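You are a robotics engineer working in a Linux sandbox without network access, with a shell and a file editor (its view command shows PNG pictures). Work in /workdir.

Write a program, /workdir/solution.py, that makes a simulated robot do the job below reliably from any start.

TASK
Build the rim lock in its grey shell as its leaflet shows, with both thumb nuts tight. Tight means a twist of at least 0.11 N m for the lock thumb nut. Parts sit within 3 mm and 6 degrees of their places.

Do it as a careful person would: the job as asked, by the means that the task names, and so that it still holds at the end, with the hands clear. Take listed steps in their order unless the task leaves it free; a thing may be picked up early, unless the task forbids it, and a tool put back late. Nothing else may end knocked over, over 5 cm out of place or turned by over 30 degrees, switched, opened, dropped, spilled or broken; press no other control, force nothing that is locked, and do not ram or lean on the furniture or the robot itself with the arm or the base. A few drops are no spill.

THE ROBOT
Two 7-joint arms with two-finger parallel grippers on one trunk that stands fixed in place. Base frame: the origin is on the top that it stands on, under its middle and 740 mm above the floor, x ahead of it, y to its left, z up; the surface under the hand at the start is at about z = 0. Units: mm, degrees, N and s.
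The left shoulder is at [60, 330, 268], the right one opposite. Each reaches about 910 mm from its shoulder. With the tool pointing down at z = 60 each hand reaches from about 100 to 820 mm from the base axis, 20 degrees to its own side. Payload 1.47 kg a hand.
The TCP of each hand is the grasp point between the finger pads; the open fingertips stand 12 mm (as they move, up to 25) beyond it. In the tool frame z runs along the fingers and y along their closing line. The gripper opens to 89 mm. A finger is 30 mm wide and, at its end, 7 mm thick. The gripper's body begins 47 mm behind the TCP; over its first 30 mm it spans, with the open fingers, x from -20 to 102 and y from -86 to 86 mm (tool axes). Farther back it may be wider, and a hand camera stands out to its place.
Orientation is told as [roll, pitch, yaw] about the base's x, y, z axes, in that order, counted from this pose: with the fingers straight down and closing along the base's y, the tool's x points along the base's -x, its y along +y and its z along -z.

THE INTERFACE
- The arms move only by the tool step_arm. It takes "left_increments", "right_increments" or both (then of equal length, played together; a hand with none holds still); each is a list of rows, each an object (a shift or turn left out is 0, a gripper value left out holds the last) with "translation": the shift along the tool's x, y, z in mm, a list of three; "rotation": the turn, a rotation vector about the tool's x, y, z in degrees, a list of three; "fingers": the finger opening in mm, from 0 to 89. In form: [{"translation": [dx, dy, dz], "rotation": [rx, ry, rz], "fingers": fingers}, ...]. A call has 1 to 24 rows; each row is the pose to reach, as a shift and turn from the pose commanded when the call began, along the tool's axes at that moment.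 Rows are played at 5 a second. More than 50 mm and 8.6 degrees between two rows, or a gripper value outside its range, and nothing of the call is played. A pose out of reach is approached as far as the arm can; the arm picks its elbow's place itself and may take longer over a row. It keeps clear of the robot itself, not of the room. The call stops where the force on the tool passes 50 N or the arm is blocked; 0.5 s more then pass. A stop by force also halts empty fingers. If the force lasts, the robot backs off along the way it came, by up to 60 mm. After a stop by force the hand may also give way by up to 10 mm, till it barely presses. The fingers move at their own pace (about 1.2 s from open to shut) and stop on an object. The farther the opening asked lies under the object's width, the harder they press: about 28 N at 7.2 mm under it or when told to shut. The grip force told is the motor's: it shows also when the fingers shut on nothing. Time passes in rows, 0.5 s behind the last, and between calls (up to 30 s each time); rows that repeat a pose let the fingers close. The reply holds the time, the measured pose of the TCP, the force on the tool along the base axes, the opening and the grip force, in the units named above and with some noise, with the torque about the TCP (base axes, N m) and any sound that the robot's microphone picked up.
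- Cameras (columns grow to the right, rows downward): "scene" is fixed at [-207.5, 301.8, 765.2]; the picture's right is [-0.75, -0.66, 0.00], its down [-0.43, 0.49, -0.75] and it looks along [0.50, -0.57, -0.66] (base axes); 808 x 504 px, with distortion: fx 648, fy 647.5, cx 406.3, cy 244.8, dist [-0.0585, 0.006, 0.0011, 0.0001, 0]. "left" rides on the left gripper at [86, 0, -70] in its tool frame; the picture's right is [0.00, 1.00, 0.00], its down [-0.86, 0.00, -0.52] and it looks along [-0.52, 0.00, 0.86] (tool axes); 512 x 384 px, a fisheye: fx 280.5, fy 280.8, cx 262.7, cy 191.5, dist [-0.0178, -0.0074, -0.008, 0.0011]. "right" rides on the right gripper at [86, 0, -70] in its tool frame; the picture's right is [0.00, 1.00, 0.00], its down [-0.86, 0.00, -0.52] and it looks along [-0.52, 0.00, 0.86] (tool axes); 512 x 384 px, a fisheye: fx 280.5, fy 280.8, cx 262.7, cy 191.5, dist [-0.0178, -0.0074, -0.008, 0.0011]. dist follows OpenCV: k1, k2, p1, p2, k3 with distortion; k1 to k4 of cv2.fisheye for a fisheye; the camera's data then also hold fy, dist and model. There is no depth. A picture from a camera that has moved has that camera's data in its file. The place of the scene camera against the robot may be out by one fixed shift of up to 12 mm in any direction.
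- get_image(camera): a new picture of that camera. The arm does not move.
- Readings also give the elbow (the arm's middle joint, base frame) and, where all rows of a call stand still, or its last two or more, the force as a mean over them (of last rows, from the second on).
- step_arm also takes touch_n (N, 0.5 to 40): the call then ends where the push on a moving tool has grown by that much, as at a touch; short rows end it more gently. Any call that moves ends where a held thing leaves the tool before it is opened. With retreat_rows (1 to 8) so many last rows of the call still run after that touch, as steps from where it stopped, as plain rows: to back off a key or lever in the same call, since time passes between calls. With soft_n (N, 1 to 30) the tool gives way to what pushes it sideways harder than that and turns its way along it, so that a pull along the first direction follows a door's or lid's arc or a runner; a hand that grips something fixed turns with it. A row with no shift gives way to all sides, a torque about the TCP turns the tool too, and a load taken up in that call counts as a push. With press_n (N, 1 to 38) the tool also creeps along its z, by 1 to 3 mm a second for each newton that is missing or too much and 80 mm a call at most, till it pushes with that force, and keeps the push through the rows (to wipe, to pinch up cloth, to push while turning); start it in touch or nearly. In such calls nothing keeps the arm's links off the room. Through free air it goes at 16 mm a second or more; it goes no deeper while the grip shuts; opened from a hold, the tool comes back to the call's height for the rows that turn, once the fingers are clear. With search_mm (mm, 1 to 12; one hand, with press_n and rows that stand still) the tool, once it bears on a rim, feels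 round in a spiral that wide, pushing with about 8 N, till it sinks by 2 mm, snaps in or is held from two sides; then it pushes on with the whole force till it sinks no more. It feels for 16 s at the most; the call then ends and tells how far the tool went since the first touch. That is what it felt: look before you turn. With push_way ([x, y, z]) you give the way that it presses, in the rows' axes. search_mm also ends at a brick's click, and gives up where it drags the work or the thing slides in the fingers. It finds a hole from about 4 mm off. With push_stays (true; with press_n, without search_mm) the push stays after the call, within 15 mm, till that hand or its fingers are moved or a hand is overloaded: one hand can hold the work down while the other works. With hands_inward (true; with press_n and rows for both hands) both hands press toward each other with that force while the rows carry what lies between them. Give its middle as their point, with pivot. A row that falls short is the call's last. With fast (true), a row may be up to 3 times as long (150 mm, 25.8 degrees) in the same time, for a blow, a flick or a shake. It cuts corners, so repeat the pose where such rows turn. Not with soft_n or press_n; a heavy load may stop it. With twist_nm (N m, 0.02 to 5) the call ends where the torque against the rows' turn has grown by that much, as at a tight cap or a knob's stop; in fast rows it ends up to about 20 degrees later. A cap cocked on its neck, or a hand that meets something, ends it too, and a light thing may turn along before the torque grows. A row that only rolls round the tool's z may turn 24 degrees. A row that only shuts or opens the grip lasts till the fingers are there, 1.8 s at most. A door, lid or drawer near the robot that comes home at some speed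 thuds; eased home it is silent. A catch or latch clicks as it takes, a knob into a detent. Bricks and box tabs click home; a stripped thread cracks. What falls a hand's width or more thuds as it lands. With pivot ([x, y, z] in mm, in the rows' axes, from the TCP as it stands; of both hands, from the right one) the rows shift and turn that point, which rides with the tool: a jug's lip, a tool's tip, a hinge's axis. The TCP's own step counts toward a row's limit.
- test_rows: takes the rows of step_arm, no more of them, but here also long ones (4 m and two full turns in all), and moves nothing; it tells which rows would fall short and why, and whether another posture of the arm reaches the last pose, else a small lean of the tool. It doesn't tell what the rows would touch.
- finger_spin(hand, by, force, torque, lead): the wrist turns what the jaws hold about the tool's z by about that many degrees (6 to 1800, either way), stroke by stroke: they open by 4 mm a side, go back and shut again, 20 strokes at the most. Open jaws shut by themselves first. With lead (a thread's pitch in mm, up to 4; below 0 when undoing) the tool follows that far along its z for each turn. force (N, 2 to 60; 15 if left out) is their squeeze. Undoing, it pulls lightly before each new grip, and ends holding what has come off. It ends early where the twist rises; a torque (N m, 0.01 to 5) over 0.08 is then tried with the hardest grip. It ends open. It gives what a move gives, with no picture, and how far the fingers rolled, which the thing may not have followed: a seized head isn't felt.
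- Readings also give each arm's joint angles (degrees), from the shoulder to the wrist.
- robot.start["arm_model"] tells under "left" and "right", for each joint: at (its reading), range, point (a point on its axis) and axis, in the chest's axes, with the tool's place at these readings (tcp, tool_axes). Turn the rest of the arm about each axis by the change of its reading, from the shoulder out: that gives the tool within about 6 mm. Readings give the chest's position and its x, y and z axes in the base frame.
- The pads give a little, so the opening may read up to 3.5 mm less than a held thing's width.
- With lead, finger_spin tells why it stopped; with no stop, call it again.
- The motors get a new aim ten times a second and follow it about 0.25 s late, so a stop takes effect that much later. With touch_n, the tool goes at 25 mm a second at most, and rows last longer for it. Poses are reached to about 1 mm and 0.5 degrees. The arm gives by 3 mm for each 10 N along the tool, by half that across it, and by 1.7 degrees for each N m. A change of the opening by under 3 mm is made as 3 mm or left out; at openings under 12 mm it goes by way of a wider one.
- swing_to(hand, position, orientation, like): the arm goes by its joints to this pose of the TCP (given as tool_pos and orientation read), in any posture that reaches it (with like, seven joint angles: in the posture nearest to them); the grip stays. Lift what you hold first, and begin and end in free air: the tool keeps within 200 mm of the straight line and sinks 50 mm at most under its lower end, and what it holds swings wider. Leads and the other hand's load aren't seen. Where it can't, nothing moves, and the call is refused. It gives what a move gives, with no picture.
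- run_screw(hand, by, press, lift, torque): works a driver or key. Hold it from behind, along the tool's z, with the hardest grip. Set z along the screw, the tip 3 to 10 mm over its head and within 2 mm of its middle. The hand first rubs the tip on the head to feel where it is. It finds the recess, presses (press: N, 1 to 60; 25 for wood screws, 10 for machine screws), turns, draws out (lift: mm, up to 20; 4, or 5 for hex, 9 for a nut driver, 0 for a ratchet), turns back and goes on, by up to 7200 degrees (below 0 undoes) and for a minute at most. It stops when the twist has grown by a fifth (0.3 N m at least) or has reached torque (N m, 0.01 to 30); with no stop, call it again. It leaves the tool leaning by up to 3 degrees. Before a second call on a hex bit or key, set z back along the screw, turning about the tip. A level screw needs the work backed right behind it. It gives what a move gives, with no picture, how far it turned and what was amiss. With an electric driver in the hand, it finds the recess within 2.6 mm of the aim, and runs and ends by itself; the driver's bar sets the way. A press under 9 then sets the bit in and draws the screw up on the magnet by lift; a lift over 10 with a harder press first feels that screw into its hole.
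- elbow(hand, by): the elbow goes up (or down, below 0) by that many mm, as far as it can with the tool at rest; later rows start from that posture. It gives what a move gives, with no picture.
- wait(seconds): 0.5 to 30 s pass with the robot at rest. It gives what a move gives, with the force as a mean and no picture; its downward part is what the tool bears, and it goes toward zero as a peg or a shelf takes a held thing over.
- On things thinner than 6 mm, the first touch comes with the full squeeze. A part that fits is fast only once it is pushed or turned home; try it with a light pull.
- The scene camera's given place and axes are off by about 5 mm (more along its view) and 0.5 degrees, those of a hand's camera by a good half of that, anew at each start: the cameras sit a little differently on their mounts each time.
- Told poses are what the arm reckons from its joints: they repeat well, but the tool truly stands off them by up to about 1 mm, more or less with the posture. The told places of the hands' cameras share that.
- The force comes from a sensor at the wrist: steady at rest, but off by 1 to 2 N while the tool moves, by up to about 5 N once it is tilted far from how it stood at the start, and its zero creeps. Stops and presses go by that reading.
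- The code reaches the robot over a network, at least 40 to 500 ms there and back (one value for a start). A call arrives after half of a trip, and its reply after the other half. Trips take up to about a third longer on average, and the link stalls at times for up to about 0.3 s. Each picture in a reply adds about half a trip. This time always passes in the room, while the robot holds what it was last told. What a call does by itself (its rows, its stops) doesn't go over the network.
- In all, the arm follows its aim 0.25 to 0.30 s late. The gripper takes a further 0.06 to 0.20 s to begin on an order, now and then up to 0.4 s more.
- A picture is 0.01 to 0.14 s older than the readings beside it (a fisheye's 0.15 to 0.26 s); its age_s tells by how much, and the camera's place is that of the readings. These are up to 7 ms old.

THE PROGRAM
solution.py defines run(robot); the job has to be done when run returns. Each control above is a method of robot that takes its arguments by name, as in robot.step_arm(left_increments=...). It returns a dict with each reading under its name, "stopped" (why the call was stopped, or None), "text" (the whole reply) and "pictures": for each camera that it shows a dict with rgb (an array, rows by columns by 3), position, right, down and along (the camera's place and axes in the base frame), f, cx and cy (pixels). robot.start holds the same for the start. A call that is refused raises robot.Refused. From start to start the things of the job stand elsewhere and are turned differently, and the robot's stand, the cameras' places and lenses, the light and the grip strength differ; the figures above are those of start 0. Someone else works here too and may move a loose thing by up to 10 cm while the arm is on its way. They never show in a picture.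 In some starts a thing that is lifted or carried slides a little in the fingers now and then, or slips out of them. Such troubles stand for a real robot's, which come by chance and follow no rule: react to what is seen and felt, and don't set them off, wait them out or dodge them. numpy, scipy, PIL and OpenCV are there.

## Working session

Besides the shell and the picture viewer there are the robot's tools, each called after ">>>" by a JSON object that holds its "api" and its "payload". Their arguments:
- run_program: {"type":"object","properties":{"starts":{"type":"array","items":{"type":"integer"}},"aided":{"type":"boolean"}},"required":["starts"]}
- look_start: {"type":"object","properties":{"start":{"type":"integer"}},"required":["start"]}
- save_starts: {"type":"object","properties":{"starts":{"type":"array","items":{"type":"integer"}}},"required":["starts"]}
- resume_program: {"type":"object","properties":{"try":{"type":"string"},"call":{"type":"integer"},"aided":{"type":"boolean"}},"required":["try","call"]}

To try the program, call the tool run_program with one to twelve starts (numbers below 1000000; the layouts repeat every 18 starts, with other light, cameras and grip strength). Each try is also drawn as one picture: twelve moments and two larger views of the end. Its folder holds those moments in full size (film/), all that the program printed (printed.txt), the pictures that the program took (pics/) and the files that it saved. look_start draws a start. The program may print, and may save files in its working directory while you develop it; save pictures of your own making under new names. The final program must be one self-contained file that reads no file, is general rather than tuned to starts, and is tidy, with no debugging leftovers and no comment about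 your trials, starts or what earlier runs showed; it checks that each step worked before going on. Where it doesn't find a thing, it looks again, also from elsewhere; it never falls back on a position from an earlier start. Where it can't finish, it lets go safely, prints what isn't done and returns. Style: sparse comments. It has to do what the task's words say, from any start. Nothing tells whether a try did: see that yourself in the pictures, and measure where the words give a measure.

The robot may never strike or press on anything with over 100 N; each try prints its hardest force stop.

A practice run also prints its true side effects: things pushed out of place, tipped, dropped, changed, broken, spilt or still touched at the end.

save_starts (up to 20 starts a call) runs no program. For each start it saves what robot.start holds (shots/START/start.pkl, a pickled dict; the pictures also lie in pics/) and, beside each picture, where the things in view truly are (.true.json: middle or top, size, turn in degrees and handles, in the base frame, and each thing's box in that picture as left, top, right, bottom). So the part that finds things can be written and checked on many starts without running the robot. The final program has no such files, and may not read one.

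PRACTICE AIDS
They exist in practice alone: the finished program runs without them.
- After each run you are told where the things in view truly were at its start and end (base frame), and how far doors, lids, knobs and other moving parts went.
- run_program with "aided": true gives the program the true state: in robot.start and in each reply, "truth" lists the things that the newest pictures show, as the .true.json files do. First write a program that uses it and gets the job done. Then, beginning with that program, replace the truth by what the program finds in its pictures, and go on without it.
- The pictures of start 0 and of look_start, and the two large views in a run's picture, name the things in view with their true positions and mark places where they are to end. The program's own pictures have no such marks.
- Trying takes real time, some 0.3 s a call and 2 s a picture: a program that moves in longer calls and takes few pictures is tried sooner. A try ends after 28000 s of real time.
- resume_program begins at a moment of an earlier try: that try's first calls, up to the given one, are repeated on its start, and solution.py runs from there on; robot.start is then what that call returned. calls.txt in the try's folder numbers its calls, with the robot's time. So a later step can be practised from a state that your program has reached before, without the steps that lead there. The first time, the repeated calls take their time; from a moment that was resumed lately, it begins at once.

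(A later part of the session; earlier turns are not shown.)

```bash
cd /workdir && cat src/a_geom.py src/b_shape.py src/c_view.py
```

```text
"""Builds the rim lock: finds each part with the hand cameras, fits a shape to it and sets it in by sight and touch."""
import functools
import itertools

import cv2
import numpy as np
from scipy import ndimage, spatial
from scipy.spatial.transform import Rotation

UP = np.array([0.0, 0.0, 1.0])
DOWN = np.diag([-1.0, 1.0, -1.0])


class Trouble(Exception):
    """A step did not work."""


# ---------------------------------------------------------------- poses

def turn(vector):
    return Rotation.from_rotvec(vector, degrees=True).as_matrix()


def turn_vector(R):
    return Rotation.from_matrix(R[:3, :3]).as_rotvec(degrees=True)


def frame(p=(0, 0, 0), R=None):
    T = np.eye(4)
    T[:3, 3] = p
    if R is not None:
        T[:3, :3] = R
    return T


def flat(x, y, z=0.0, yaw=0.0):
    return frame((x, y, z), turn([0, 0, yaw]))


def twist(v):
    return frame(v[:3], turn(v[3:]))


def untwist(T):
    return np.r_[T[:3, 3], turn_vector(T)]


def inv(T):
    return frame(-T[:3, :3].T @ T[:3, 3], T[:3, :3].T)


def apply(T, P):
    return np.asarray(P, float) @ T[:3, :3].T + T[:3, 3]


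def moved(T, shift):
    return frame(T[:3, 3] + shift, T[:3, :3])


def raised(T, dz):
    return moved(T, UP * dz)


def wrap(a):
    return (a + 180) % 360 - 180


def bearing(v):
    return np.degrees(np.arctan2(v[1], v[0]))


def heading(a):
    return np.array([np.cos(np.radians(a)), np.sin(np.radians(a)), 0.0])


def yaw_of(T):
    return bearing(T[:3, 0])


def tilt_of(T):
    return np.degrees(np.arccos(np.clip(T[2, 2], -1, 1)))


def tool(yaw, pitch=0.0, roll=0.0):
    return Rotation.from_euler("xyz", [roll, pitch, yaw], degrees=True).as_matrix() @ DOWN


def gap(A, B):
    """Distance and angle between two poses."""
    return np.linalg.norm(A[:3, 3] - B[:3, 3]), np.linalg.norm(turn_vector(inv(A) @ B))


def unit(v):
    return v / np.maximum(np.linalg.norm(v, axis=-1, keepdims=True), 1e-9)


# ---------------------------------------------------------------- shapes

def rect(x0, x1, y0, y1):
    return [(x0, y0), (x1, y0), (x1, y1), (x0, y1)]


def circle(x, y, r, n=24):
    return [(x + r * np.cos(a), y + r * np.sin(a)) for a in np.arange(n) * 2 * np.pi / n]


def rounded(x0, x1, y0, y1, r):
    corners = [(x0 + r, y0 + r), (x1 - r, y0 + r), (x1 - r, y1 - r), (x0 + r, y1 - r)]
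    return [(x + r * np.cos(a), y + r * np.sin(a)) for k, (x, y) in enumerate(corners)
            for a in np.radians(180 + 90 * k + np.linspace(0, 90, 5))]


class Shape:
    """A rigid thing made of convex solids, with sample points along the edges that a camera can see."""

    def __init__(self, colour=None, step=2.0):
        self.colour, self.step = colour, step
        self.solids, self.corners, self.patches, self.tubes = [], [], [], []
        self.points, self.tangents = np.zeros((0, 3)), np.zeros((0, 3))

    def count(self, length):
        return max(1, int(round(length / self.step)))

    def line(self, a, b):
        a, b = np.array(a, float), np.array(b, float)
        n = self.count(np.linalg.norm(b - a))
        self.points = np.vstack([self.points, a + np.outer((np.arange(n) + 0.5) / n, b - a)])
        self.tangents = np.vstack([self.tangents, np.tile(unit(b - a), (n, 1))])
        return self

    def outline(self, poly, z):
        for a, b in zip(poly, poly[1:] + poly[:1]):
            self.line((*a, z), (*b, z))
        return self

    def ring(self, x, y, r, z):
        n = max(12, self.count(2 * np.pi * r))
        return self.outline(circle(x, y, r / np.cos(np.pi / n), n), z)

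    def painted(self, colour):
        self.colour = colour
        return self

    def patch(self, poly, z, colour):
        self.patches.append((np.c_[poly, np.full(len(poly), z)], colour))
        return self

    def solid(self, poly, z0, z1):
        p = np.array(poly, float)
        side = unit(np.roll(p, -1, 0) - p)
        normals = np.vstack([np.c_[side[:, 1], -side[:, 0], np.zeros(len(p))], UP, -UP])
        self.solids.append((normals, np.r_[np.sum(normals[:-2, :2] * p, 1), z1, -z0]))
        self.corners.append(np.vstack([np.c_[p, np.full(len(p), z)] for z in (z0, z1)]))
        self.patches.append((self.corners[-1], self.colour))
        return self

    def prism(self, poly, z0, z1, foot=True):
        self.solid(poly, z0, z1).outline(poly, z1)
        if foot:
            self.outline(poly, z0)
        if len(poly) < 7 and z1 - z0 > 5:
            for p in poly:
                self.line((*p, z0), (*p, z1))
        return self

    def box(self, x0, x1, y0, y1, z0, z1, foot=True):
        return self.prism(rect(x0, x1, y0, y1), z0, z1, foot)

    def tube(self, x, y, r, z0, z1, r1=None, ends=(True, True)):
        r1 = r if r1 is None else r1
        self.tubes.append((x, y, r, z0, r1, z1, self.count(z1 - z0)))
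        for k in range(1 if r1 == r else 3):
            a, b = (0, 1) if r1 == r else (k / 3, (k + 1) / 3)
            self.solid(circle(x, y, min(r + (r1 - r) * a, r + (r1 - r) * b), 12), z0 + (z1 - z0) * a, z0 + (z1 - z0) * b)
        for show, radius, z in zip(ends, (r, r1), (z0, z1)):
            if show:
                self.ring(x, y, radius, z)
        return self

    def edges(self, eye):
        """Edge points and their tangents, with the outlines of round pieces as seen from eye."""
        points, tangents = [self.points], [self.tangents]
        for x, y, r0, z0, r1, z1, n in self.tubes:
            d = np.hypot(eye[0] - x, eye[1] - y)
            c = (r0 + (r1 - r0) * (eye[2] - z0) / (z1 - z0)) / max(d, 1e-6)
            if abs(c) < 0.97:
                for side in (1, -1):
                    u = heading(bearing(eye - (x, y, 0)) + side * np.degrees(np.arccos(c)))
                    a, b = (x, y, z0) + u * r0, (x, y, z1) + u * r1
                    points.append(a + np.outer((np.arange(n) + 0.5) / n, b - a))
                    tangents.append(np.tile(unit(b - a), (n, 1)))
        return np.vstack(points), np.vstack(tangents)

    def hides(self, P, eye, margin=-0.12):
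        """Which of the points P are behind or inside this shape, seen from eye (all in its own frame)."""
        hidden = np.zeros(len(P), bool)
        for normals, offsets in self.solids:
            room = offsets + margin - P @ normals.T
            rate = (eye - P) @ normals.T
            rate[np.abs(rate) < 1e-9] = 1e-9
            t = room / rate
            hidden |= np.where(rate < 0, t, 0).max(1).clip(0) < np.where(rate > 0, t, 1).min(1).clip(None, 1)
        return hidden

    def depth(self, P):
        """Roughly the distance of the points from the shape; below 0 inside."""
        return np.min([(P @ normals.T - offsets).max(1) for normals, offsets in self.solids], 0)

    def skin(self, step):
        """Points all over the solids, about step apart."""
        points = []
        for corners in self.corners:
            poly, z0, z1 = corners[:len(corners) // 2, :2], corners[0, 2], corners[-1, 2]
            rim = np.vstack([np.linspace(a, b, int(np.linalg.norm(b - a) / step) + 1, endpoint=False)
                             for a, b in zip(poly, np.roll(poly, -1, 0))])
            points += [np.c_[rim, np.full(len(rim), z)] for z in np.linspace(z0, z1, int((z1 - z0) / step) + 2)]
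            inner = np.mgrid[tuple(slice(low + step / 2, high, step) for low, high in zip(poly.min(0), poly.max(0)))].reshape(2, -1).T
            inner = inner[[cv2.pointPolygonTest(poly.astype(np.float32), tuple(p), False) > 0 for p in inner]]
            points += [np.c_[inner, np.full(len(inner), z)] for z in (z0, z1)]
        return np.vstack(points)

    @property
    def vertices(self):
        return np.vstack(self.corners)


# ---------------------------------------------------------------- pictures

def reach_of_tips(width):
    """How far the fingertips stand beyond the TCP at this opening."""
    return np.sqrt(55.0 ** 2 - (width / 2 - 9.0) ** 2) - 30.0


@functools.cache
def hand_shape(width):
    """The hand at this opening: fingers, their ribs and their linkages; then body, wrist, camera and bracket."""
    tip, shape = reach_of_tips(width), Shape()
    for inner, outer, x, z0, z1 in ((0, 7, 14.3, 43, 0), (6, 14.4, 12, 43, 7.8), (0, 20, 16, 78, 42), (18, 44, 16, 105, 54)):
        for side in (1, -1):
            y0, y1 = sorted((side * (width / 2 + inner), side * (width / 2 + outer)))
            shape.solid(rect(-x, x, y0, y1), tip - z0, tip - z1)
    shape.solid(rect(-36, 36, -56, 56), -150, -51).solid(circle(0, 0, 54, 8), -300, -150)
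    return shape.solid(rect(72, 110, -16, 16), -105, -62).solid(rect(30, 100, -12, 12), -145, -88)


CAMERA = frame((86, 0, -70), turn([0, -31.1, 0]) @ turn([0, 0, 90]))


class View:
    """A picture from a hand's camera. mount is the camera's error on its bracket, shared by all its pictures."""

    def __init__(self, picture, mount, hand, width):
        self.rgb = picture["rgb"]
        self.image = cv2.GaussianBlur(self.rgb.astype(np.float32), (0, 0), 0.6)
        self.told = hand @ CAMERA
        self.focal = np.array([picture["f"], picture["fy"]])
        self.centre = np.array([picture["cx"], picture["cy"]])
        self.dist = np.array(picture["dist"], float)
        self.mount, self.hand, self.width = mount, hand, width
        self.slack = np.zeros(6)
        self.clear = self.clear_pixels()
        self.colours = None

    @property
    def pose(self):
        return self.told @ twist(self.mount + self.slack)

    @property
    def eye(self):
        return self.pose[:3, 3]

    def pixels(self, P, pose=None):
        q = apply(inv(self.pose if pose is None else pose), P)
        k, r = self.dist, np.maximum(np.hypot(q[..., 0], q[..., 1]), 1e-9)
        a = np.minimum(np.arctan2(r, q[..., 2]), 1.3)
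        a2 = a * a
        scale = a * (1 + a2 * (k[0] + a2 * (k[1] + a2 * (k[2] + a2 * k[3])))) / r
        return self.centre + self.focal * q[..., :2] * scale[..., None]

    def clear_pixels(self):
        """The pixels that show neither the lens's rim nor the hand itself."""
        h, w = self.rgb.shape[:2]
        v, u = np.mgrid[:h, :w]
        hidden = (np.hypot(u - self.centre[0], v - self.centre[1]) > self.focal[0] * 0.95).astype(np.uint8)
        hidden[[0, -1]] = hidden[:, [0, -1]] = 1
        for block in hand_shape(round(self.width)).corners[:8] + [np.array([(x, y, -56) for x in (-30, 24) for y in (-60, 60)])]:
            cv2.fillConvexPoly(hidden, cv2.convexHull(self.pixels(apply(self.hand, block)).round().astype(np.int32)), 1)
        return 1 - cv2.dilate(hidden, np.ones((5, 5), np.uint8))

    def without(self, clouds):
        """The clear pixels that none of the clouds of points covers."""
        clear = self.clear.copy()
        for points in clouds:
            points = points[(points - self.eye) @ self.pose[:3, 2] > 10]
            if len(points) > 2:
                hull = cv2.convexHull(self.pixels(points).round().astype(np.int32))
                cv2.polylines(cv2.fillConvexPoly(clear, hull, 0), [hull], True, 0, 3)
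        return clear

    def shows(self, uv, clear=None):
        h, w = self.clear.shape
        clear = self.clear if clear is None else clear
        return clear[uv[..., 1].round().astype(int).clip(0, h - 1), uv[..., 0].round().astype(int).clip(0, w - 1)] > 0

    def sample(self, uv, image=None):
        grid = uv.reshape(len(uv), -1, 2).astype(np.float32)
        image = self.image if image is None else image
        out = cv2.remap(image, grid[..., 0], grid[..., 1], cv2.INTER_LINEAR, borderMode=cv2.BORDER_REPLICATE)
        return out.reshape(uv.shape[:-1] + image.shape[2:])

    def visible(self, P, things):
        """Which world points are in the picture and behind none of the things, given as (shape, pose)."""
        seen = self.shows(self.pixels(P))
        for shape, T in things:
            back = inv(T)
            seen[seen] = ~shape.hides(apply(back, P[seen]), apply(back, self.eye))
        return seen

    def edges(self, shape, T, others=()):
        """The shape's visible edge points: their indices, world places, pixels and normals in the picture."""
        P, tangents = shape.edges(apply(inv(T), self.eye))
        P, tangents = apply(T, P), tangents @ T[:3, :3].T
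        index = np.flatnonzero(self.visible(P, [(shape, T), *others]))
        P = P[index]
        uv = self.pixels(P)
        along = self.pixels(P + tangents[index] * 0.2) - uv
        return index, P, uv, unit(along) @ np.array([[0.0, 1.0], [-1.0, 0.0]])

    def slopes(self, uv, normals, reach):
        """The strength of the picture's edges across the given normals, in half-pixel steps out to reach."""
        steps = np.arange(-reach - 1, reach + 1.01, 0.5)
        side = normals[:, ::-1] * (1, -1)
        grid = uv[:, None, None] + normals[:, None, None] * steps[:, None, None] + side[:, None, None] * np.array([[-1.3], [0], [1.3]])
        profile = self.sample(grid).mean(2)
        step = np.linalg.norm(profile[:, 2:] - profile[:, :-2], axis=2)
        return steps[1:-1], step / np.sqrt(profile[:, 1:-1].mean(2) / 100 + 0.15)

    def nearest_edges(self, uv, normals, reach):
        """Offset (pixels) and strength of the likeliest edge near each point."""
        steps, s = self.slopes(uv, normals, reach)
        a, b, c = s[:, :-2], s[:, 1:-1], s[:, 2:]
        merit = np.where((b >= a) & (b >= c), np.sqrt(b), 0) * np.exp(-0.5 * (steps[1:-1] / (0.7 * reach)) ** 2)
        rows, k = np.arange(len(uv)), merit.argmax(1)
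        a, b, c = a[rows, k], b[rows, k], c[rows, k]
        offset = steps[1:-1][k] + 0.25 * ((a - c) / np.minimum(a - 2 * b + c, -1e-6)).clip(-1, 1)
        return offset, np.where(merit[rows, k] > 0, b, 0)

    def pull(self, P, uv, normals):
        """How each point's pixel moves along its normal as the point moves in the world."""
        return np.stack([np.sum((self.pixels(P + 0.1 * e) - uv) * normals, 1) / 0.1 for e in np.eye(3)], 1)


# ---------------------------------------------------------------- fitting shapes to pictures

EDGE = 9.0


def motion_rows(P, pull, T):
    """Pixel motion for a small shift (mm) and turn (degrees) about the frame T, in its axes."""
    return np.hstack([pull @ T[:3, :3], np.radians(np.cross(P - T[:3, 3], pull) @ T[:3, :3])])


def robust_step(J, offsets, weights, state, sigma, scale):
    """The step that best explains the offsets, where state + step is held towards 0 with spread sigma."""
    free = sigma > 0
    J, step = J[:, free], np.zeros(len(sigma))
    for k in range(6):
        r = offsets - J @ step[free]
        w = weights / (1 + (r / (scale * (2 if k < 2 else 1))) ** 2) ** 2
        H = (J.T * w) @ J + np.diag(sigma[free] ** -2.0)
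        step[free] = np.linalg.solve(H, (J.T * w) @ offsets - state[free] * sigma[free] ** -2.0)
    return step


def edge_weight(strength):
    return strength ** 4 / (strength ** 4 + EDGE ** 4)


def fit_group(things, views, sigma, axes, others=(), reaches=(5, 3, 2, 1.5, 1.5)):
    """The common motion that lays the edges of the things on those in the views. sigma is its freedom in the axes given."""
    sigma, motion = np.array(sigma, float), np.eye(4)
    for reach in reaches:
        rows, offsets, weights = [], [], []
        group = [(shape, motion @ T) for shape, T in things]
        for view, (k, (shape, T)) in itertools.product(views, enumerate(group)):
            _, P, uv, normals = view.edges(shape, T, [*others, *group[:k], *group[k + 1:]])
            if len(P):
                offset, strength = view.nearest_edges(uv, normals, reach)
                rows.append(motion_rows(P, view.pull(P, uv, normals), motion @ axes))
                offsets.append(offset)
                weights.append(edge_weight(strength))
        if not rows:
            break
        step = robust_step(np.vstack(rows), np.concatenate(offsets), np.concatenate(weights),
                           untwist(inv(axes) @ motion @ axes), sigma, reach / 2)
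        motion = motion @ axes @ twist(step) @ inv(axes)
    return motion


def fit(shape, T, views, sigma, others=(), reaches=(5, 3, 2, 1.5, 1.5), axes=None):
    return fit_group([(shape, T)], views, sigma, T if axes is None else axes, others, reaches) @ T


def agreement(shape, T, views, others=()):
    """The share of the shape's visible edges that the pictures bear out, and how many edge points that rests on."""
    marks = [np.zeros(0)]
    for view in views:
        _, P, uv, normals = view.edges(shape, T, others)
        if len(P):
            offset, strength = view.nearest_edges(uv, normals, 2)
            marks.append(edge_weight(strength) * np.exp(-0.5 * (offset / 0.8) ** 2))
    marks = np.concatenate(marks)
    return marks.sum() / (len(marks) + 5), len(marks)


def calibrate(shape, T, views, height, reaches=(8, 6, 4, 3, 2, 1.5, 1.5)):
    """Fits a level shape and the camera's mount together. height is the doubt about the shape's z."""
    mount, n = views[0].mount, len(views)
    sigma = np.r_[30, 30, height, 0, 0, 10, 4, 4, 7, [0.5] * 3, ([0.25] * 3 + [0.04] * 3) * n]
    for reach in reaches:
        rows, offsets, weights = [], [], []
        for i, view in enumerate(views):
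            _, P, uv, normals = view.edges(shape, T)
            if not len(P):
                continue
            offset, strength = view.nearest_edges(uv, normals, reach)
            pull, J = view.pull(P, uv, normals), np.zeros((len(P), len(sigma)))
            J[:, :6] = motion_rows(P, pull, T)
            J[:, 6:12] = J[:, 12 + 6 * i:18 + 6 * i] = -motion_rows(P, pull, view.pose)
            rows.append(J)
            offsets.append(offset)
            weights.append(edge_weight(strength))
        state = np.r_[np.zeros(6), mount, np.concatenate([view.slack for view in views])]
        step = robust_step(np.vstack(rows), np.concatenate(offsets), np.concatenate(weights), state, sigma, reach / 2)
        T = T @ twist(step[:6])
        mount += step[6:12]
        for i, view in enumerate(views):
            view.slack += step[12 + 6 * i:18 + 6 * i]
    return T
```

```bash
cd /workdir && cat src/d_colour.py src/d_parts.py src/d_table.py
```

```text
# ---------------------------------------------------------------- finding things by colour

TABLE, BRASS, COPPER, RED, GREY, DARK, WOOD, PAPER, BARE = range(9)


def ramp(x, low, high):
    return np.clip((x - low) / (high - low), 0, 1)


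def tones(view):
    """Red against green, blue against green and brightness, as logarithms."""
    r, g, b = np.moveaxis(np.log(cv2.GaussianBlur(view.image, (0, 0), 0.6) + 2), 2, 0)
    return r - g, b - g, g


def table_tint(views):
    """The commonest tint in the views."""
    bins, counts = np.linspace(-0.6, 0.4, 201), 0
    for view in views:
        red, blue, light = tones(view)
        use = (view.clear > 0) & (light > 3.7) & (light < 5.3)
        counts = counts + np.histogram2d(red[use], blue[use], (bins, bins))[0]
    return bins[list(np.unravel_index(ndimage.gaussian_filter(counts, 3).argmax(), counts.shape))] + 0.0025


def colours(view, tint):
    """For each pixel, how well it matches each of the colours, from 0 to 255. They are judged against the table."""
    if view.colours is None:
        red, blue, light = tones(view)
        table = (view.clear > 0) & (np.hypot(red - tint[0], blue - tint[1]) < 0.05) & (light > 3.5)
        own = [np.median(x[table]) for x in (red, blue, light)] if table.sum() > 3000 else [*tint, 4.8]
        red, blue, light = red - own[0], blue - own[1], light - own[2]
        glare = ramp(view.image[..., :2].min(2), 225, 250)
        brass = ramp(-blue - red, 0.06, 0.24) * ramp(blue, -1.7, -1.35)
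        view.colours = (255 * np.dstack([
            ramp(np.hypot(red, blue), 0.14, 0.06) * (1 - glare),
            np.maximum(brass, 0.8 * glare),
            np.maximum(ramp(red, 0.5, 0.66) * ramp(-blue, 0.2, 0.35), ramp(view.image[..., 0], 215, 245) * ramp(red + blue, 0.05, 0.12) * ramp(red, 0.2, 0.3)),
            ramp(np.minimum(red, red + 1.5 * blue), 0.18, 0.45),
            ramp(np.minimum(red, blue), 0.015, 0.055) * ramp(red, 0.35, 0.22),
            ramp(-light, 0.6, 1.1),
            ramp(red, 0.12, 0.22) * ramp(-blue, 0.02, 0.1) * (1 - brass),
            ramp(red, 0.04, 0.08) * ramp(red, 0.3, 0.2) * ramp(blue, -0.06, 0.0) * ramp(light, 0.0, 0.2)])).astype(np.uint8)
    return view.colours


class Chart:
    """The colours on a level plane, put together from the views that look most nearly straight down on each spot.

    BARE is high where any view shows the table. What the known clouds of points cover is left out.
    """

    def __init__(self, views, tint, low, high, z, cell, known=()):
        self.cell = cell
        x, y = np.meshgrid(np.arange(low[0], high[0], cell), np.arange(low[1], high[1], cell))
        self.points = np.dstack([x, y, np.full_like(x, z)]).astype(np.float32)
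        total, weights, bare = np.zeros((*x.shape, 8), np.float32), np.zeros(x.shape, np.float32), np.zeros(x.shape, np.float32)
        for view in views:
            reach = 2 * (view.eye[2] - z)
            box = np.ix_(np.abs(y[:, 0] - view.eye[1]) < reach, np.abs(x[0] - view.eye[0]) < reach)
            points = self.points[box]
            if points.size:
                uv, ray = view.pixels(points), view.eye - points
                distance = np.linalg.norm(ray, axis=2)
                seen = view.shows(uv, view.without(known)) & (ray[..., 2] > 0.45 * distance)
                found = view.sample(uv, colours(view, tint)) / np.float32(255)
                weight = (seen * (ray[..., 2] / distance) ** 6 * (300 / distance) ** 4).astype(np.float32)
                total[box] += found * weight[..., None]
                weights[box] += weight
                bare[box] = np.maximum(bare[box], cv2.blur(found[..., TABLE] * seen, (2, 2)))
        self.seen = weights > 0
        self.layers = [*np.moveaxis(total / np.maximum(weights, 1e-12)[..., None], 2, 0).copy(), bare]

    def matches(self, shape, poses, count=4):
        """The best places for the shape in any of these poses about the origin, as (score, pose), best first."""
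        best, which = np.full(self.seen.shape, -1.0, np.float32), np.zeros(self.seen.shape, int)
        for k, T in enumerate(poses):
            score = sum(cv2.filter2D(self.layers[colour], -1, kernel, borderType=cv2.BORDER_CONSTANT)
                        for colour, kernel in stencil(shape, T, self.cell).items())
            which[score > best] = k
            best = np.maximum(best, score)
        rows, columns = np.nonzero((best == ndimage.maximum_filter(best, int(16 / self.cell) + 1)) & (best > 0.1))
        order = np.argsort(-best[rows, columns])[:count]
        return [(best[i, j], moved(poses[which[i, j]], self.points[i, j] * (1, 1, 0))) for i, j in zip(rows[order], columns[order])]


def paint(size, outlines):
    """A map of colour + 1 from (pixels, colour) pairs, the later over the earlier; 0 is nothing and 10 any colour."""
    labels = np.zeros(size, np.uint8)
    for pixels, colour in outlines:
        cv2.fillConvexPoly(labels, cv2.convexHull((pixels * 16).round().astype(np.int32)), 10 if colour is None else colour + 1, shift=4)
    return labels


def rewards(labels, near, far):
    """Weights for each colour that reward a painted map's look and punish its main colour in the halo from near to far."""
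    away = cv2.distanceTransform((labels == 0).astype(np.uint8), cv2.DIST_L2, 3)
    halo = (away > near) & (away < far)
    halo = halo / np.float32(max(halo.sum(), 1))
    areas = {colour: np.sum(labels == colour + 1) for colour in range(9) if np.any(labels == colour + 1)}
    total = sum(area ** 0.5 for area in areas.values())
    weights = {colour: (labels == colour + 1) / np.float32(area ** 0.5 * total) for colour, area in areas.items()}
    if areas:
        weights[max(areas, key=areas.get)] -= 0.8 * halo
    return weights, halo


def stencil(shape, T, cell, fine=3):
    """The rewards for the shape as seen from above, about the origin."""
    patches = sorted(((apply(T, P), colour) for P, colour in shape.patches), key=lambda patch: patch[0][:, 2].max())
    half = int(max(np.abs(P[:, :2]).max() for P, _ in patches) / cell + 9 / cell) + 1
    size = 2 * half + 1
    labels = paint((size * fine, size * fine), [((P[:, :2] / cell + half + 0.5) * fine - 0.5, colour) for P, colour in patches])
    weights, halo = rewards(labels, 2.5 * fine / cell, 8 * fine / cell)
    body = (labels > 0) & (labels != BARE + 1)
    weights[BARE] = weights.get(BARE, 0.35 * halo) - body * 0.7 / body.sum()
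    return {colour: cv2.resize(weight.astype(np.float32), (size, size), interpolation=cv2.INTER_AREA) * fine ** 2
            for colour, weight in weights.items()}


def likeness(shape, T, view, tint, known=()):
    """How well the view's colours fit the shape at T, and on how many pixels that rests."""
    eye = apply(inv(T), view.eye)
    patches = sorted(shape.patches, key=lambda patch: np.sign(eye[2]) * patch[0][:, 2].max())
    labels = paint(view.clear.shape, [(view.pixels(apply(T, P)), colour) for P, colour in patches])
    x, y, w, h = cv2.boundingRect(labels)
    box = np.s_[max(y - 16, 0):y + h + 16, max(x - 16, 0):x + w + 16]
    labels, clear = labels[box], view.without(known)[box]
    scale = view.focal[0] / np.linalg.norm(eye)
    found = colours(view, tint)[box] * clear[..., None]
    score = sum(np.sum(found[..., colour] * weight) for colour, weight in rewards(labels, 1 + 1.5 * scale, 2 + 5 * scale)[0].items())
    body = (labels > 0) & (labels < 10)
    return score / 255, body.sum() * (np.sum(clear[body]) / max(body.sum(), 1)) ** 4


# ---------------------------------------------------------------- the kit
# The shell's frame: origin in the middle of its floor, x away from the faceplate, y towards the latch.

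STUDS = ((-40.1, 3.0), (58.1, -28.0))


def shell_shape():
    shape = Shape(WOOD, 3).box(-100, 100, -75, 75, -21.5, -5)
    for x, side in itertools.product((-48, 48), (1, -1)):
        shape.solid(rect(x - 14, x + 14, *sorted((side * 56, side * 70))), -5, 5)
    shape.painted(GREY).solid(rect(-78, 78, -56, 56), -5, 0).solid(rect(75.1, 78, -56, 56), 0, 20)
    for side in (1, -1):
        shape.solid(rect(-75, 78, *sorted((side * 53.1, side * 56))), 0, 20)
        shape.line((78, side * 56, -5), (78, side * 56, 20)).line((-28, side * 56, -5), (28, side * 56, -5))
        shape.line((side * 78, -56, -5), (side * 78, 56, -5))
        shape.box(-21.7, -12.3, *sorted((33.1 + side * 4.6, 33.1 + side * 7.4)), 0, 5.5, False)
        shape.box(44.5, 75, *sorted((33.1 + side * 5.7, 33.1 + side * 8.5)), 0, 5.5, False)
    for x, y in ((78, 56), (75.1, 53.1)):
        shape.line((-75, -y, 20), (x, -y, 20)).line((x, -y, 20), (x, y, 20)).line((-75, y, 20), (x, y, 20))
    shape.ring(12, 4, 12.7, 5).ring(12, 4, 10.05, 5).tube(16, -28, 2.1, 0, 18, ends=(False, True))
    for x, y in STUDS:
        shape.tube(x, y, 4.3, 0, 20, ends=(True, False)).tube(x, y, 2.8, 20, 31, ends=(False, False))
    for y0, y1 in ((-56, -42.8), (-13.2, 23.2), (42.9, 56)):
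        shape.painted(BRASS).box(-78, -75.1, y0, y1, -2, 20, False)
    return shape


def leaflet_shape():
    """The sheet leans back on its stand; the frame lies in the middle of its lower edge."""
    shape = Shape(PAPER, 8).patch(rect(-231, 231, -20, 60), 0, BARE).patch(rect(-213, 213, -2, 188), 1, None)
    shape.patch(rect(-211, 211, 0, 60), 2, PAPER)
    for a, b in itertools.pairwise([(-211, 0, 0), (211, 0, 0), (211, 148, 268), (-211, 148, 268), (-211, 0, 0)]):
        shape.line(a, b)
    return shape


def leaflet_skin():
    face = [(x, 0.55 * z - 2, z) for x in np.linspace(-213, 213, 43) for z in np.linspace(0, 272, 32)]
    ends = [(x, y, z) for x in (-213, 213) for z in np.linspace(0, 272, 28) for y in np.arange(0.55 * z, 195, 10)]
    return np.array(face + ends + [(x, 195, z) for x in np.linspace(-213, 213, 29) for z in np.linspace(0, 272, 19)])


def dead_bolt_shape():
    shape = Shape(BRASS).box(-53.5, -14.3, -13.9, 13.9, 0, 16.5).box(-14.3, 54.2, -12.1, 12.1, 0, 2.9)
    return shape.ring(47.05, 0, 3.2, 2.9).painted(None).tube(4.85, -0.3, 2, 2.9, 16.4)


def lever_shape(colour, outer, inner):
    shape = Shape(colour).prism(rounded(-33.2, 33.2, -12.15, 12.15, 5.2), 0, 3)
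    for hole in (circle(23.1, 0, 3.3, 12), rect(-24, -14.2, *outer), rect(-4.8, 2.8, *inner)):
        shape.outline(hole, 3).patch(hole, 3.01, None)
    return shape


def latch_shape():
    shape = Shape(BRASS).prism([(-62.4, -8.9), (-32.5, -8.9), (-32.5, 8.9), (-50.5, 8.9)], 0, 16)
    return shape.box(-32.5, 62, -4.1, 4.1, 0, 11.2).box(54.6, 62, -17, -4.1, 0, 11.2)


def spring_shape():
    shape = Shape(RED, 1.5).box(-16.9, -13.2, -4.85, 4.85, 0, 9.7).box(13.2, 16.9, -4.85, 4.85, 0, 9.7)
    return shape.painted(None).solid(rect(-13.2, 13.2, -3, 3), 2, 8)


def follower_shape():
    body = rounded(-9.15, 9.15, -9.15, 9.15, 5)[:5] + circle(0, 0, 9.15, 20)[15:] + circle(0, 0, 9.15, 20)[:6] + rounded(-9.15, 9.15, -9.15, 9.15, 5)[15:]
    shape = Shape(GREY, 1.5).prism(body, 0, 19.7, False).outline(rect(-4.3, 4.3, -4.3, 4.3), 19.7)
    shape.solid(rect(-2.7, 2.7, 8.5, 22.2), 8, 16.3).outline(rect(-2.7, 2.7, 8.5, 22.2), 16.3)
    return shape.patch(rect(-4.3, 4.3, -4.3, 4.3), 19.71, DARK)


def cover_shape():
    shape = Shape(GREY, 3).box(-78.2, 78.2, -56.2, 56.2, 0, 2.8, False)
    for x, y in STUDS:
        shape.ring(x, y, 2.5, 2.8)
    return shape.painted(BRASS).tube(12, 4, 16.1, 2.8, 16).ring(12, 4, 6.6, 16).patch(circle(12, 4, 6.6), 16.01, None)


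def nut_shape():
    shape = Shape(BRASS, 1.5).tube(0, 0, 9.65, 4.8, 14).solid(circle(0, 0, 6, 8), 0, 4.8)
    return shape.ring(0, 0, 2.5, 14).patch(circle(0, 0, 2.5), 14.01, DARK)


def knob_shape():
    shape = Shape(None).box(-3.9, 3.9, -3.9, 3.9, 0, 31.8).painted(BRASS).tube(0, 0, 10.7, 31.8, 45, ends=(True, False))
    return shape.tube(0, 0, 19.4, 51.4, 60.8, 23.4).tube(0, 0, 23.4, 60.8, 71, 20.1, (False, True)).solid(circle(0, 0, 12, 8), 71, 75)


AROUND = tuple(range(0, 360, 15))


class Grip:
    """A way to hold a part: where, across which direction and how wide.

    The fingertips hold at the height tip; where floor is given they first feel for that height. spare is the room a
    side to let go with in the shell; a grip without it only serves to fetch the part.
    """

    def __init__(self, x, y, across, width, floor, tip, spare=None, turns=(0, 180)):
        self.x, self.y, self.across, self.width = x, y, across, width
        self.floor, self.tip, self.spare, self.turns = floor, tip, spare, turns

    def hold(self, extra, lean):
        """The tool's pose in the part's frame. A leaning finger takes the part near its lowest corner."""
        R = tool(self.across - 90 + extra, lean)
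        edge = np.array([14.0 * np.sign(-R[2, 0]), 0, 0]) if lean else np.zeros(3)
        corner = np.array([self.x, self.y, self.tip]) + R @ edge * (1, 1, 0) * (1 - min(abs(lean) / 45, 0.6))
        return frame(corner - R @ (edge + (0, 0, reach_of_tips(self.width))), R)


class Part:
    """A part of the kit, and where it is thought to be.

    face is the height that shows most from above, period the turn after which it looks the same, drop how far above
    its seat the hand has to let it go, and tilts how far from level it may lie.
    """

    def __init__(self, name, shape, face, seat=np.eye(4), grips=(), period=360, heights=(0,), drop=0.0, tilts=0.0, doubts=(0, 180)):
        self.name, self.shape, self.face, self.seat, self.grips = name, shape, face, seat, grips
        self.period, self.drop, self.tilts, self.doubts = period, drop, tilts, doubts
        self.rests = [flat(0, 0, z) for z in heights]
        self.skin = shape.skin(3.0)
        self.centre, self.length = (self.skin.min(0) + self.skin.max(0)) / 2, np.ptp(self.skin[:, :2], axis=0).max()
        self.clears = (33 if seat[2, 3] > 18 else 36 if period == 90 else 20) - seat[2, 3]
        self.pose, self.seated = None, False

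    @property
    def thing(self):
        return self.shape, self.pose

    @property
    def middle(self):
        return apply(self.pose, self.centre)

    @property
    def cloud(self):
        return apply(self.pose, np.vstack([self.shape.vertices, self.skin[::25]]))

    @property
    def is_nut(self):
        return self.period == 1

    def seats(self):
        """The poses in the shell's frame that all look the same."""
        return [self.seat @ flat(0, 0, 0, a) for a in range(0, 360, max(self.period, 15))]


def kit():
    """The parts in the leaflet's order."""
    parts = [Part("dead bolt", dead_bolt_shape(), 10, flat(-31.05, -28),
                  [Grip(-33.9, 0, 0, 39.2, None, 9.8, 3.5), Grip(-28, 0, 90, 27.8, 0, 3)])]
    for k, (name, colour, outer, inner) in enumerate((("brass", BRASS, (-2.9, 5), (-2.7, 6.9)), ("black", DARK, (-3.5, 2.7), (-5.1, 3.8)),
                                                      ("copper", COPPER, (-2.9, 3.4), (-4.3, 5.2)))):
        seat = flat(16, -28, 3 * k + 3, (np.mean(outer) + 0.4) * 1.35) @ flat(-23.1, 0)
        grips = [Grip(-1, 0, 90, 24.3, 0, 0.3, 3), Grip(0, 0, 0, 66.4, 0, 0.3)]
        parts.append(Part(f"{name} lever", lever_shape(colour, outer, inner), 3, seat, grips, heights=(16, 0), drop=9.3 - 3 * k))
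    parts += [Part("latch bolt", latch_shape(), 11, flat(-26.7, 33.1), [Grip(-13, 0, 90, 8.2, 0, 2, 1.9)]),
              Part("latch spring", spring_shape(), 8, flat(55.8, 33.1), [Grip(0, 0, 90, 9.7, 0, 4.6, 1.5), Grip(0, 0, 0, 33.8, 0, 1)],
                   180, drop=1.2, doubts=(0,)),
              Part("follower", follower_shape(), 18, flat(12, 4), [Grip(0, -2.5, 0, 18.3, 0, 13, 2.5), Grip(0, 6.5, 90, 31.3, 0, 4)],
                   doubts=(0, 90, 180, 270)),
              Part("cover", cover_shape(), 3, flat(0, 0, 20), [Grip(12, 4, 18, 32.2, 2.8, 4, 5, AROUND)], heights=(8,), tilts=6)]
    parts += [Part(f"{name} thumb nut", nut_shape(), 12, flat(x, y, 22.8), [Grip(0, 0, 0, 19.3, 0, 3.5, 4, AROUND)], 1, drop=6.5, doubts=(0,))
              for name, (x, y) in zip(("first", "second"), STUDS)]
    return parts + [Part("knob", knob_shape(), 64, flat(12, 4, 4.5), [Grip(0, 0, 0, 46.8, None, 47, 6, AROUND)], 90, doubts=(0, 30, 60))]
```

```bash
cd /workdir && cat src/e_arm.py src/f_bench.py
```

```text
# ---------------------------------------------------------------- the arms

def wrist_turn(base, T):
    """The tool's turn away from the wrist's middle, at which the camera is on the side away from the shoulder."""
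    axis = np.cross(UP, -T[:3, 2])
    upright = turn(-unit(axis) * np.degrees(np.arccos(np.clip(-T[2, 2], -1, 1)))) @ T[:3, :3]
    return wrap(bearing(upright[:, 0]) - bearing(T[:3, 3] - 150 * T[:3, 2] - base))


class Link:
    """The connection to the robot, with its newest readings."""

    def __init__(self, robot):
        self.robot, self.readings = robot, robot.start

    def call(self, name, **arguments):
        self.readings = getattr(self.robot, name)(**arguments)
        return self.readings


class Arm:
    """One arm: its kinematics, its moves and its camera. aim is the pose last commanded."""

    def __init__(self, link, name):
        self.link, self.name = link, name
        start = link.robot.start
        model, chest = start["arm_model"][name], frame(start["chest position"], np.array(start["chest axes"]).T)
        self.zero, self.limits = np.array(model["at"]), np.array(model["range"])
        self.pivots, self.axes = apply(chest, model["point"]), unit(np.array(model["axis"]) @ chest[:3, :3].T)
        self.home = chest @ frame(model["tcp"], Rotation.from_matrix(np.array(model["tool_axes"]).T).as_matrix())
        self.base = self.pivots[0] * (1, 1, 0)
        self.sense = np.sign(self.axes[0, 2])
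        self.mount = np.zeros(6)
        self.aim = self.pose

    def read(self, key):
        return self.link.readings[f"{self.name}_{key}"]

    @property
    def pose(self):
        roll, pitch, yaw = self.read("orientation")
        return frame(self.read("tool_pos"), tool(yaw, pitch, roll))

    @property
    def width(self):
        return self.read("gripper_width")

    @property
    def joints(self):
        return np.array(self.read("joint angles"))

    @property
    def force(self):
        return np.array(self.link.readings.get(f"{self.name}_mean force", self.read("ft_force")))

    def forward(self, q):
        """The tool's pose at these joint angles, with the joints' places and axes."""
        T, pivots, axes = np.eye(4), [], []
        for R, pivot, axis in zip(turn(self.axes * (q - self.zero)[:, None]), self.pivots, self.axes):
            pivots.append(apply(T, pivot))
            axes.append(T[:3, :3] @ axis)
            T = T @ frame(pivot - R @ pivot, R)
        return T @ self.home, np.array(pivots), np.array(axes)

    def posture(self, T):
        """Joint angles for this pose with the elbow up and every joint off its end, or None."""
        azimuth = bearing(T[:3, 3] - 150 * T[:3, 2] - self.base)
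        q = np.array([azimuth * self.sense, 0, 0, 125, 0, 55, -wrist_turn(self.base, T) * self.sense])
        free = [0, 1, 3, 4, 5, 6]
        for _ in range(40):
            at, pivots, axes = self.forward(q)
            error = np.r_[T[:3, 3] - at[:3, 3], 4 * turn_vector(T[:3, :3] @ at[:3, :3].T)]
            if np.abs(error).max() < 0.2:
                low, high = (self.limits + [[10, -10], [8, -8], [0, 0], [42, -2.5], [95, -95], [108, -20], [22, -22]]).T
                return q if np.all((low < q) & (q < high)) else None
            J = np.vstack([np.radians(np.cross(axes, at[:3, 3] - pivots)).T, 4 * axes.T])[:, free]
            step = np.linalg.solve(J.T @ J + 0.02 * np.eye(6), J.T @ error)
            q[free] += step * min(1, 25 / np.abs(step).max())
        return None

    def rows(self, poses, fingers=None):
        rows = []
        for T in poses:
            step = untwist(inv(self.aim) @ T)
            rows.append({"translation": step[:3].tolist(), "rotation": step[3:].tolist()})
            if fingers is not None:
                rows[-1]["fingers"] = float(np.clip(fingers, 0, 89))
        return rows

    def play(self, poses, fingers=None, **options):
        """Moves through the poses. Returns why it was stopped, if it was."""
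        for k in range(0, len(poses), 24):
            part = poses[k:k + 24]
            reply = self.link.call("step_arm", **{f"{self.name}_increments": self.rows(part, fingers)}, **options)
            distance, angle = gap(self.pose, part[-1])
            if reply["stopped"] or distance > 12 or angle > 3 or "press_n" in options:
                self.aim = self.pose
                return reply["stopped"] or ("fell short" if "press_n" not in options else None)
            self.aim = part[-1]
        return None

    def path(self, T, step):
        shift, spin = T[:3, 3] - self.aim[:3, 3], turn_vector(inv(self.aim) @ T)
        n = int(np.ceil(max(np.linalg.norm(shift) / step, np.linalg.norm(spin) / 7, 1e-3)))
        return [frame(self.aim[:3, 3] + shift * k / n, self.aim[:3, :3] @ turn(spin * k / n)) for k in range(1, n + 1)]

    def line(self, T, fingers=None, step=25, rest=1, **options):
        return self.play(self.path(T, step) + [T] * rest, fingers, **options)

    def toward(self, T):
        """The aim that puts the tool at T, given how far it stands off its aim now."""
        return T @ inv(self.pose) @ self.aim

    def settle(self, T):
        for _ in range(3):
            distance, angle = gap(self.pose, T)
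            if (distance < 0.2 and angle < 0.25) or self.line(self.toward(T), step=10, rest=1):
                break

    def feel(self, T, step=2.0, force=3.0):
        """Goes gently to T. True if it touched something on the way."""
        return bool(self.line(self.toward(T), step=step, touch_n=force))

    def grip(self, width, rows=2):
        self.play([self.aim] * rows, width)

    def swing(self, T, q):
        angles = Rotation.from_matrix(T[:3, :3] @ DOWN).as_euler("xyz", degrees=True)
        reply = self.link.call("swing_to", hand=self.name, position=T[:3, 3].tolist(), orientation=angles.tolist(), like=q.tolist())
        self.aim = self.pose if reply["stopped"] or gap(self.pose, T)[0] > 4 else T
        return reply["stopped"]

    def look(self):
        self.link.call("wait", seconds=0.5)
        reply = self.link.robot.get_image(camera=self.name)
        log_view(self, reply)  # DEBUG
        return View(reply["pictures"][self.name], self.mount, self.pose, self.width)


def viewing(point, R, distance, slant=31.0):
    """The tool pose, turned as R, whose camera has the point at this distance, slant degrees off the tool's z."""
    ray = np.array([-np.sin(np.radians(slant)), 0, np.cos(np.radians(slant))])
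    return frame(point - R @ (CAMERA[:3, 3] + ray * distance), R)


# ---------------------------------------------------------------- the bench and the ways across it

def column(x, y, radius, top):
    return np.array([(*p, z) for p in circle(x, y, radius, 40) for z in np.arange(0, top, 10)])


def room_for(T, width, points):
    """The hand's distance from the nearest of the points, up to 40 mm."""
    q = apply(inv(T), points)
    q = q[(np.abs(q[:, 0] - 28) < 125) & (np.abs(q[:, 1]) < 130) & (q[:, 2] < 65) & (q[:, 2] > -340)]
    return min(hand_shape(round(width)).depth(q).min(), 40.0) if len(q) else 40.0


def lowest(T, width, first=0):
    """The height of the hand's lowest corner, counting its solids from this one on."""
    return apply(T, np.vstack(hand_shape(round(width)).corners[first:]))[:, 2].min()


def backed(T, distance):
    return T @ frame((0, 0, -distance))


class Bench:
    """What is known of the things on the bench, and safe moves of the working arm among them."""

    def __init__(self, robot):
        self.link = Link(robot)
        self.arm, self.idle = Arm(self.link, "right"), Arm(self.link, "left")
        self.parts = kit()
        self.shell = Part("shell", shell_shape(), 0)
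        self.posts = [np.vstack([column(0, 0, 58, 25), column(0, 0, 45, 420)])] + [column(*arm.base[:2], 66, 300) for arm in (self.arm, self.idle)]
        self.tall, self.blocks, self.views, self.tint = [], np.zeros((0, 3)), [], None
        self.held, self.inside = None, None
        self.named = {part.name: part for part in self.parts}

    def located(self, *but):
        return [part for part in (self.shell, *self.parts) if part.pose is not None and part is not self.held and part not in but]

    def things(self, *but):
        return [part.thing for part in self.located(*but)]

    def obstacles(self, *but):
        return np.vstack([points[points[:, 2] < top] for points, top in zip(self.posts, (420, 150, 300))] + self.tall +
                         [self.blocks] + [apply(part.pose, part.skin) for part in self.located(*but)])

    def is_free(self, T, points, margin, floor=0.0):
        """Whether the hand, with what it holds, keeps this far from the points and stays above floor."""
        if lowest(T, self.arm.width) < floor or room_for(T, self.arm.width, points) < margin:
            return False
        if self.held is None:
            return True
        pose = T @ self.inside
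        q = apply(inv(pose), points)
        q = q[np.linalg.norm(q, axis=1) < 150]
        return apply(pose, self.held.shape.vertices)[:, 2].min() > floor and (not len(q) or self.held.shape.depth(q).min() > margin)

    def can_work_at(self, T):
        return self.arm.posture(T) is not None and self.arm.posture(backed(T, 45)) is not None

    def swing_is_free(self, q0, q1, points):
        steps = int(np.abs(q1 - q0)[:6].max() / 2.5 + abs(q1[6] - q0[6]) / 15) + 2
        return all(self.is_free(self.arm.forward(q0 + (q1 - q0) * k / steps)[0], points, 9, 50) for k in range(1, steps))

    def stations(self, T):
        """T and ever higher poses above it, each with its joint angles."""
        out = heading(bearing(T[:3, 3] - self.arm.base))
        radius = out @ (T[:3, 3] - self.arm.base)
        poses = [T] + [backed(T, (z - T[2, 3]) / -T[2, 2]) for z in (110, 150) if z > T[2, 3] + 10]
        for z in (200, 330):
            poses.append(frame(self.arm.base + out * np.clip(radius, 230, 560 - z / 2) + UP * z,
                               tool(bearing(out) + 180 + wrist_turn(self.arm.base, T))))
        return [(pose, self.arm.posture(pose)) for pose in poses]

    def travel(self, T):
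        """Takes the hand to T, a pose in free air, by the lowest way that is clear."""
        arm, points = self.arm, self.obstacles()
        points = points[points[:, 2] > 25][::2]
        distance, angle = gap(arm.aim, T)
        if distance < 40 and angle < 12:
            return self.move(T)
        starts, ends = self.stations(arm.aim), self.stations(T)
        starts[0] = (arm.aim, arm.joints)
        if ends[0][1] is None:
            raise Trouble("out of reach")
        for (A, qa), (B, qb) in sorted(itertools.product(starts, ends), key=lambda pair: pair[0][0][2, 3] + pair[1][0][2, 3]):
            if qa is not None and qb is not None and self.swing_is_free(qa, qb, points):
                for pose, q in starts[1:]:
                    if q is not None and pose[2, 3] <= A[2, 3] and (pose is A or pose[2, 3] < 160):
                        self.hop(pose, q)
                if self.hop(B, qb, swing=True):
                    for pose, q in ends[::-1]:
                        if q is not None and pose[2, 3] < min(B[2, 3], 160):
                            self.hop(pose, q)
                    if gap(arm.aim, T)[0] > 1:
                        self.move(T)
                    return
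        raise Trouble("no clear way")

    def hop(self, T, q, swing=False):
        if not swing and gap(self.arm.aim, T)[1] < 3:
            self.move(T, rest=0)
            return True
        try:
            if self.arm.swing(T, q):
                raise Trouble("stopped on the way")
        except self.link.robot.Refused:
            return False
        return True

    def move(self, T, rest=1, **options):
        if self.arm.line(T, rest=rest, **options):
            raise Trouble("stopped on the way")

    def viewpoints(self, point, distance, points):
        """Reachable poses that show the point from well clear of everything, by their wrist turn and lean."""
        out = bearing(point - self.arm.base)
        for spin, lean in itertools.product((0, 45, -45, 90, -90, 130, -130), (0, 15, -15, -30)):
            R = turn(heading(out + 90) * -lean) @ tool(out + 180 + spin)
            T = viewing(point, R, distance, 25)
            if self.arm.posture(T) is not None and self.is_free(T, points, 15, 60):
                yield spin, lean, T
```

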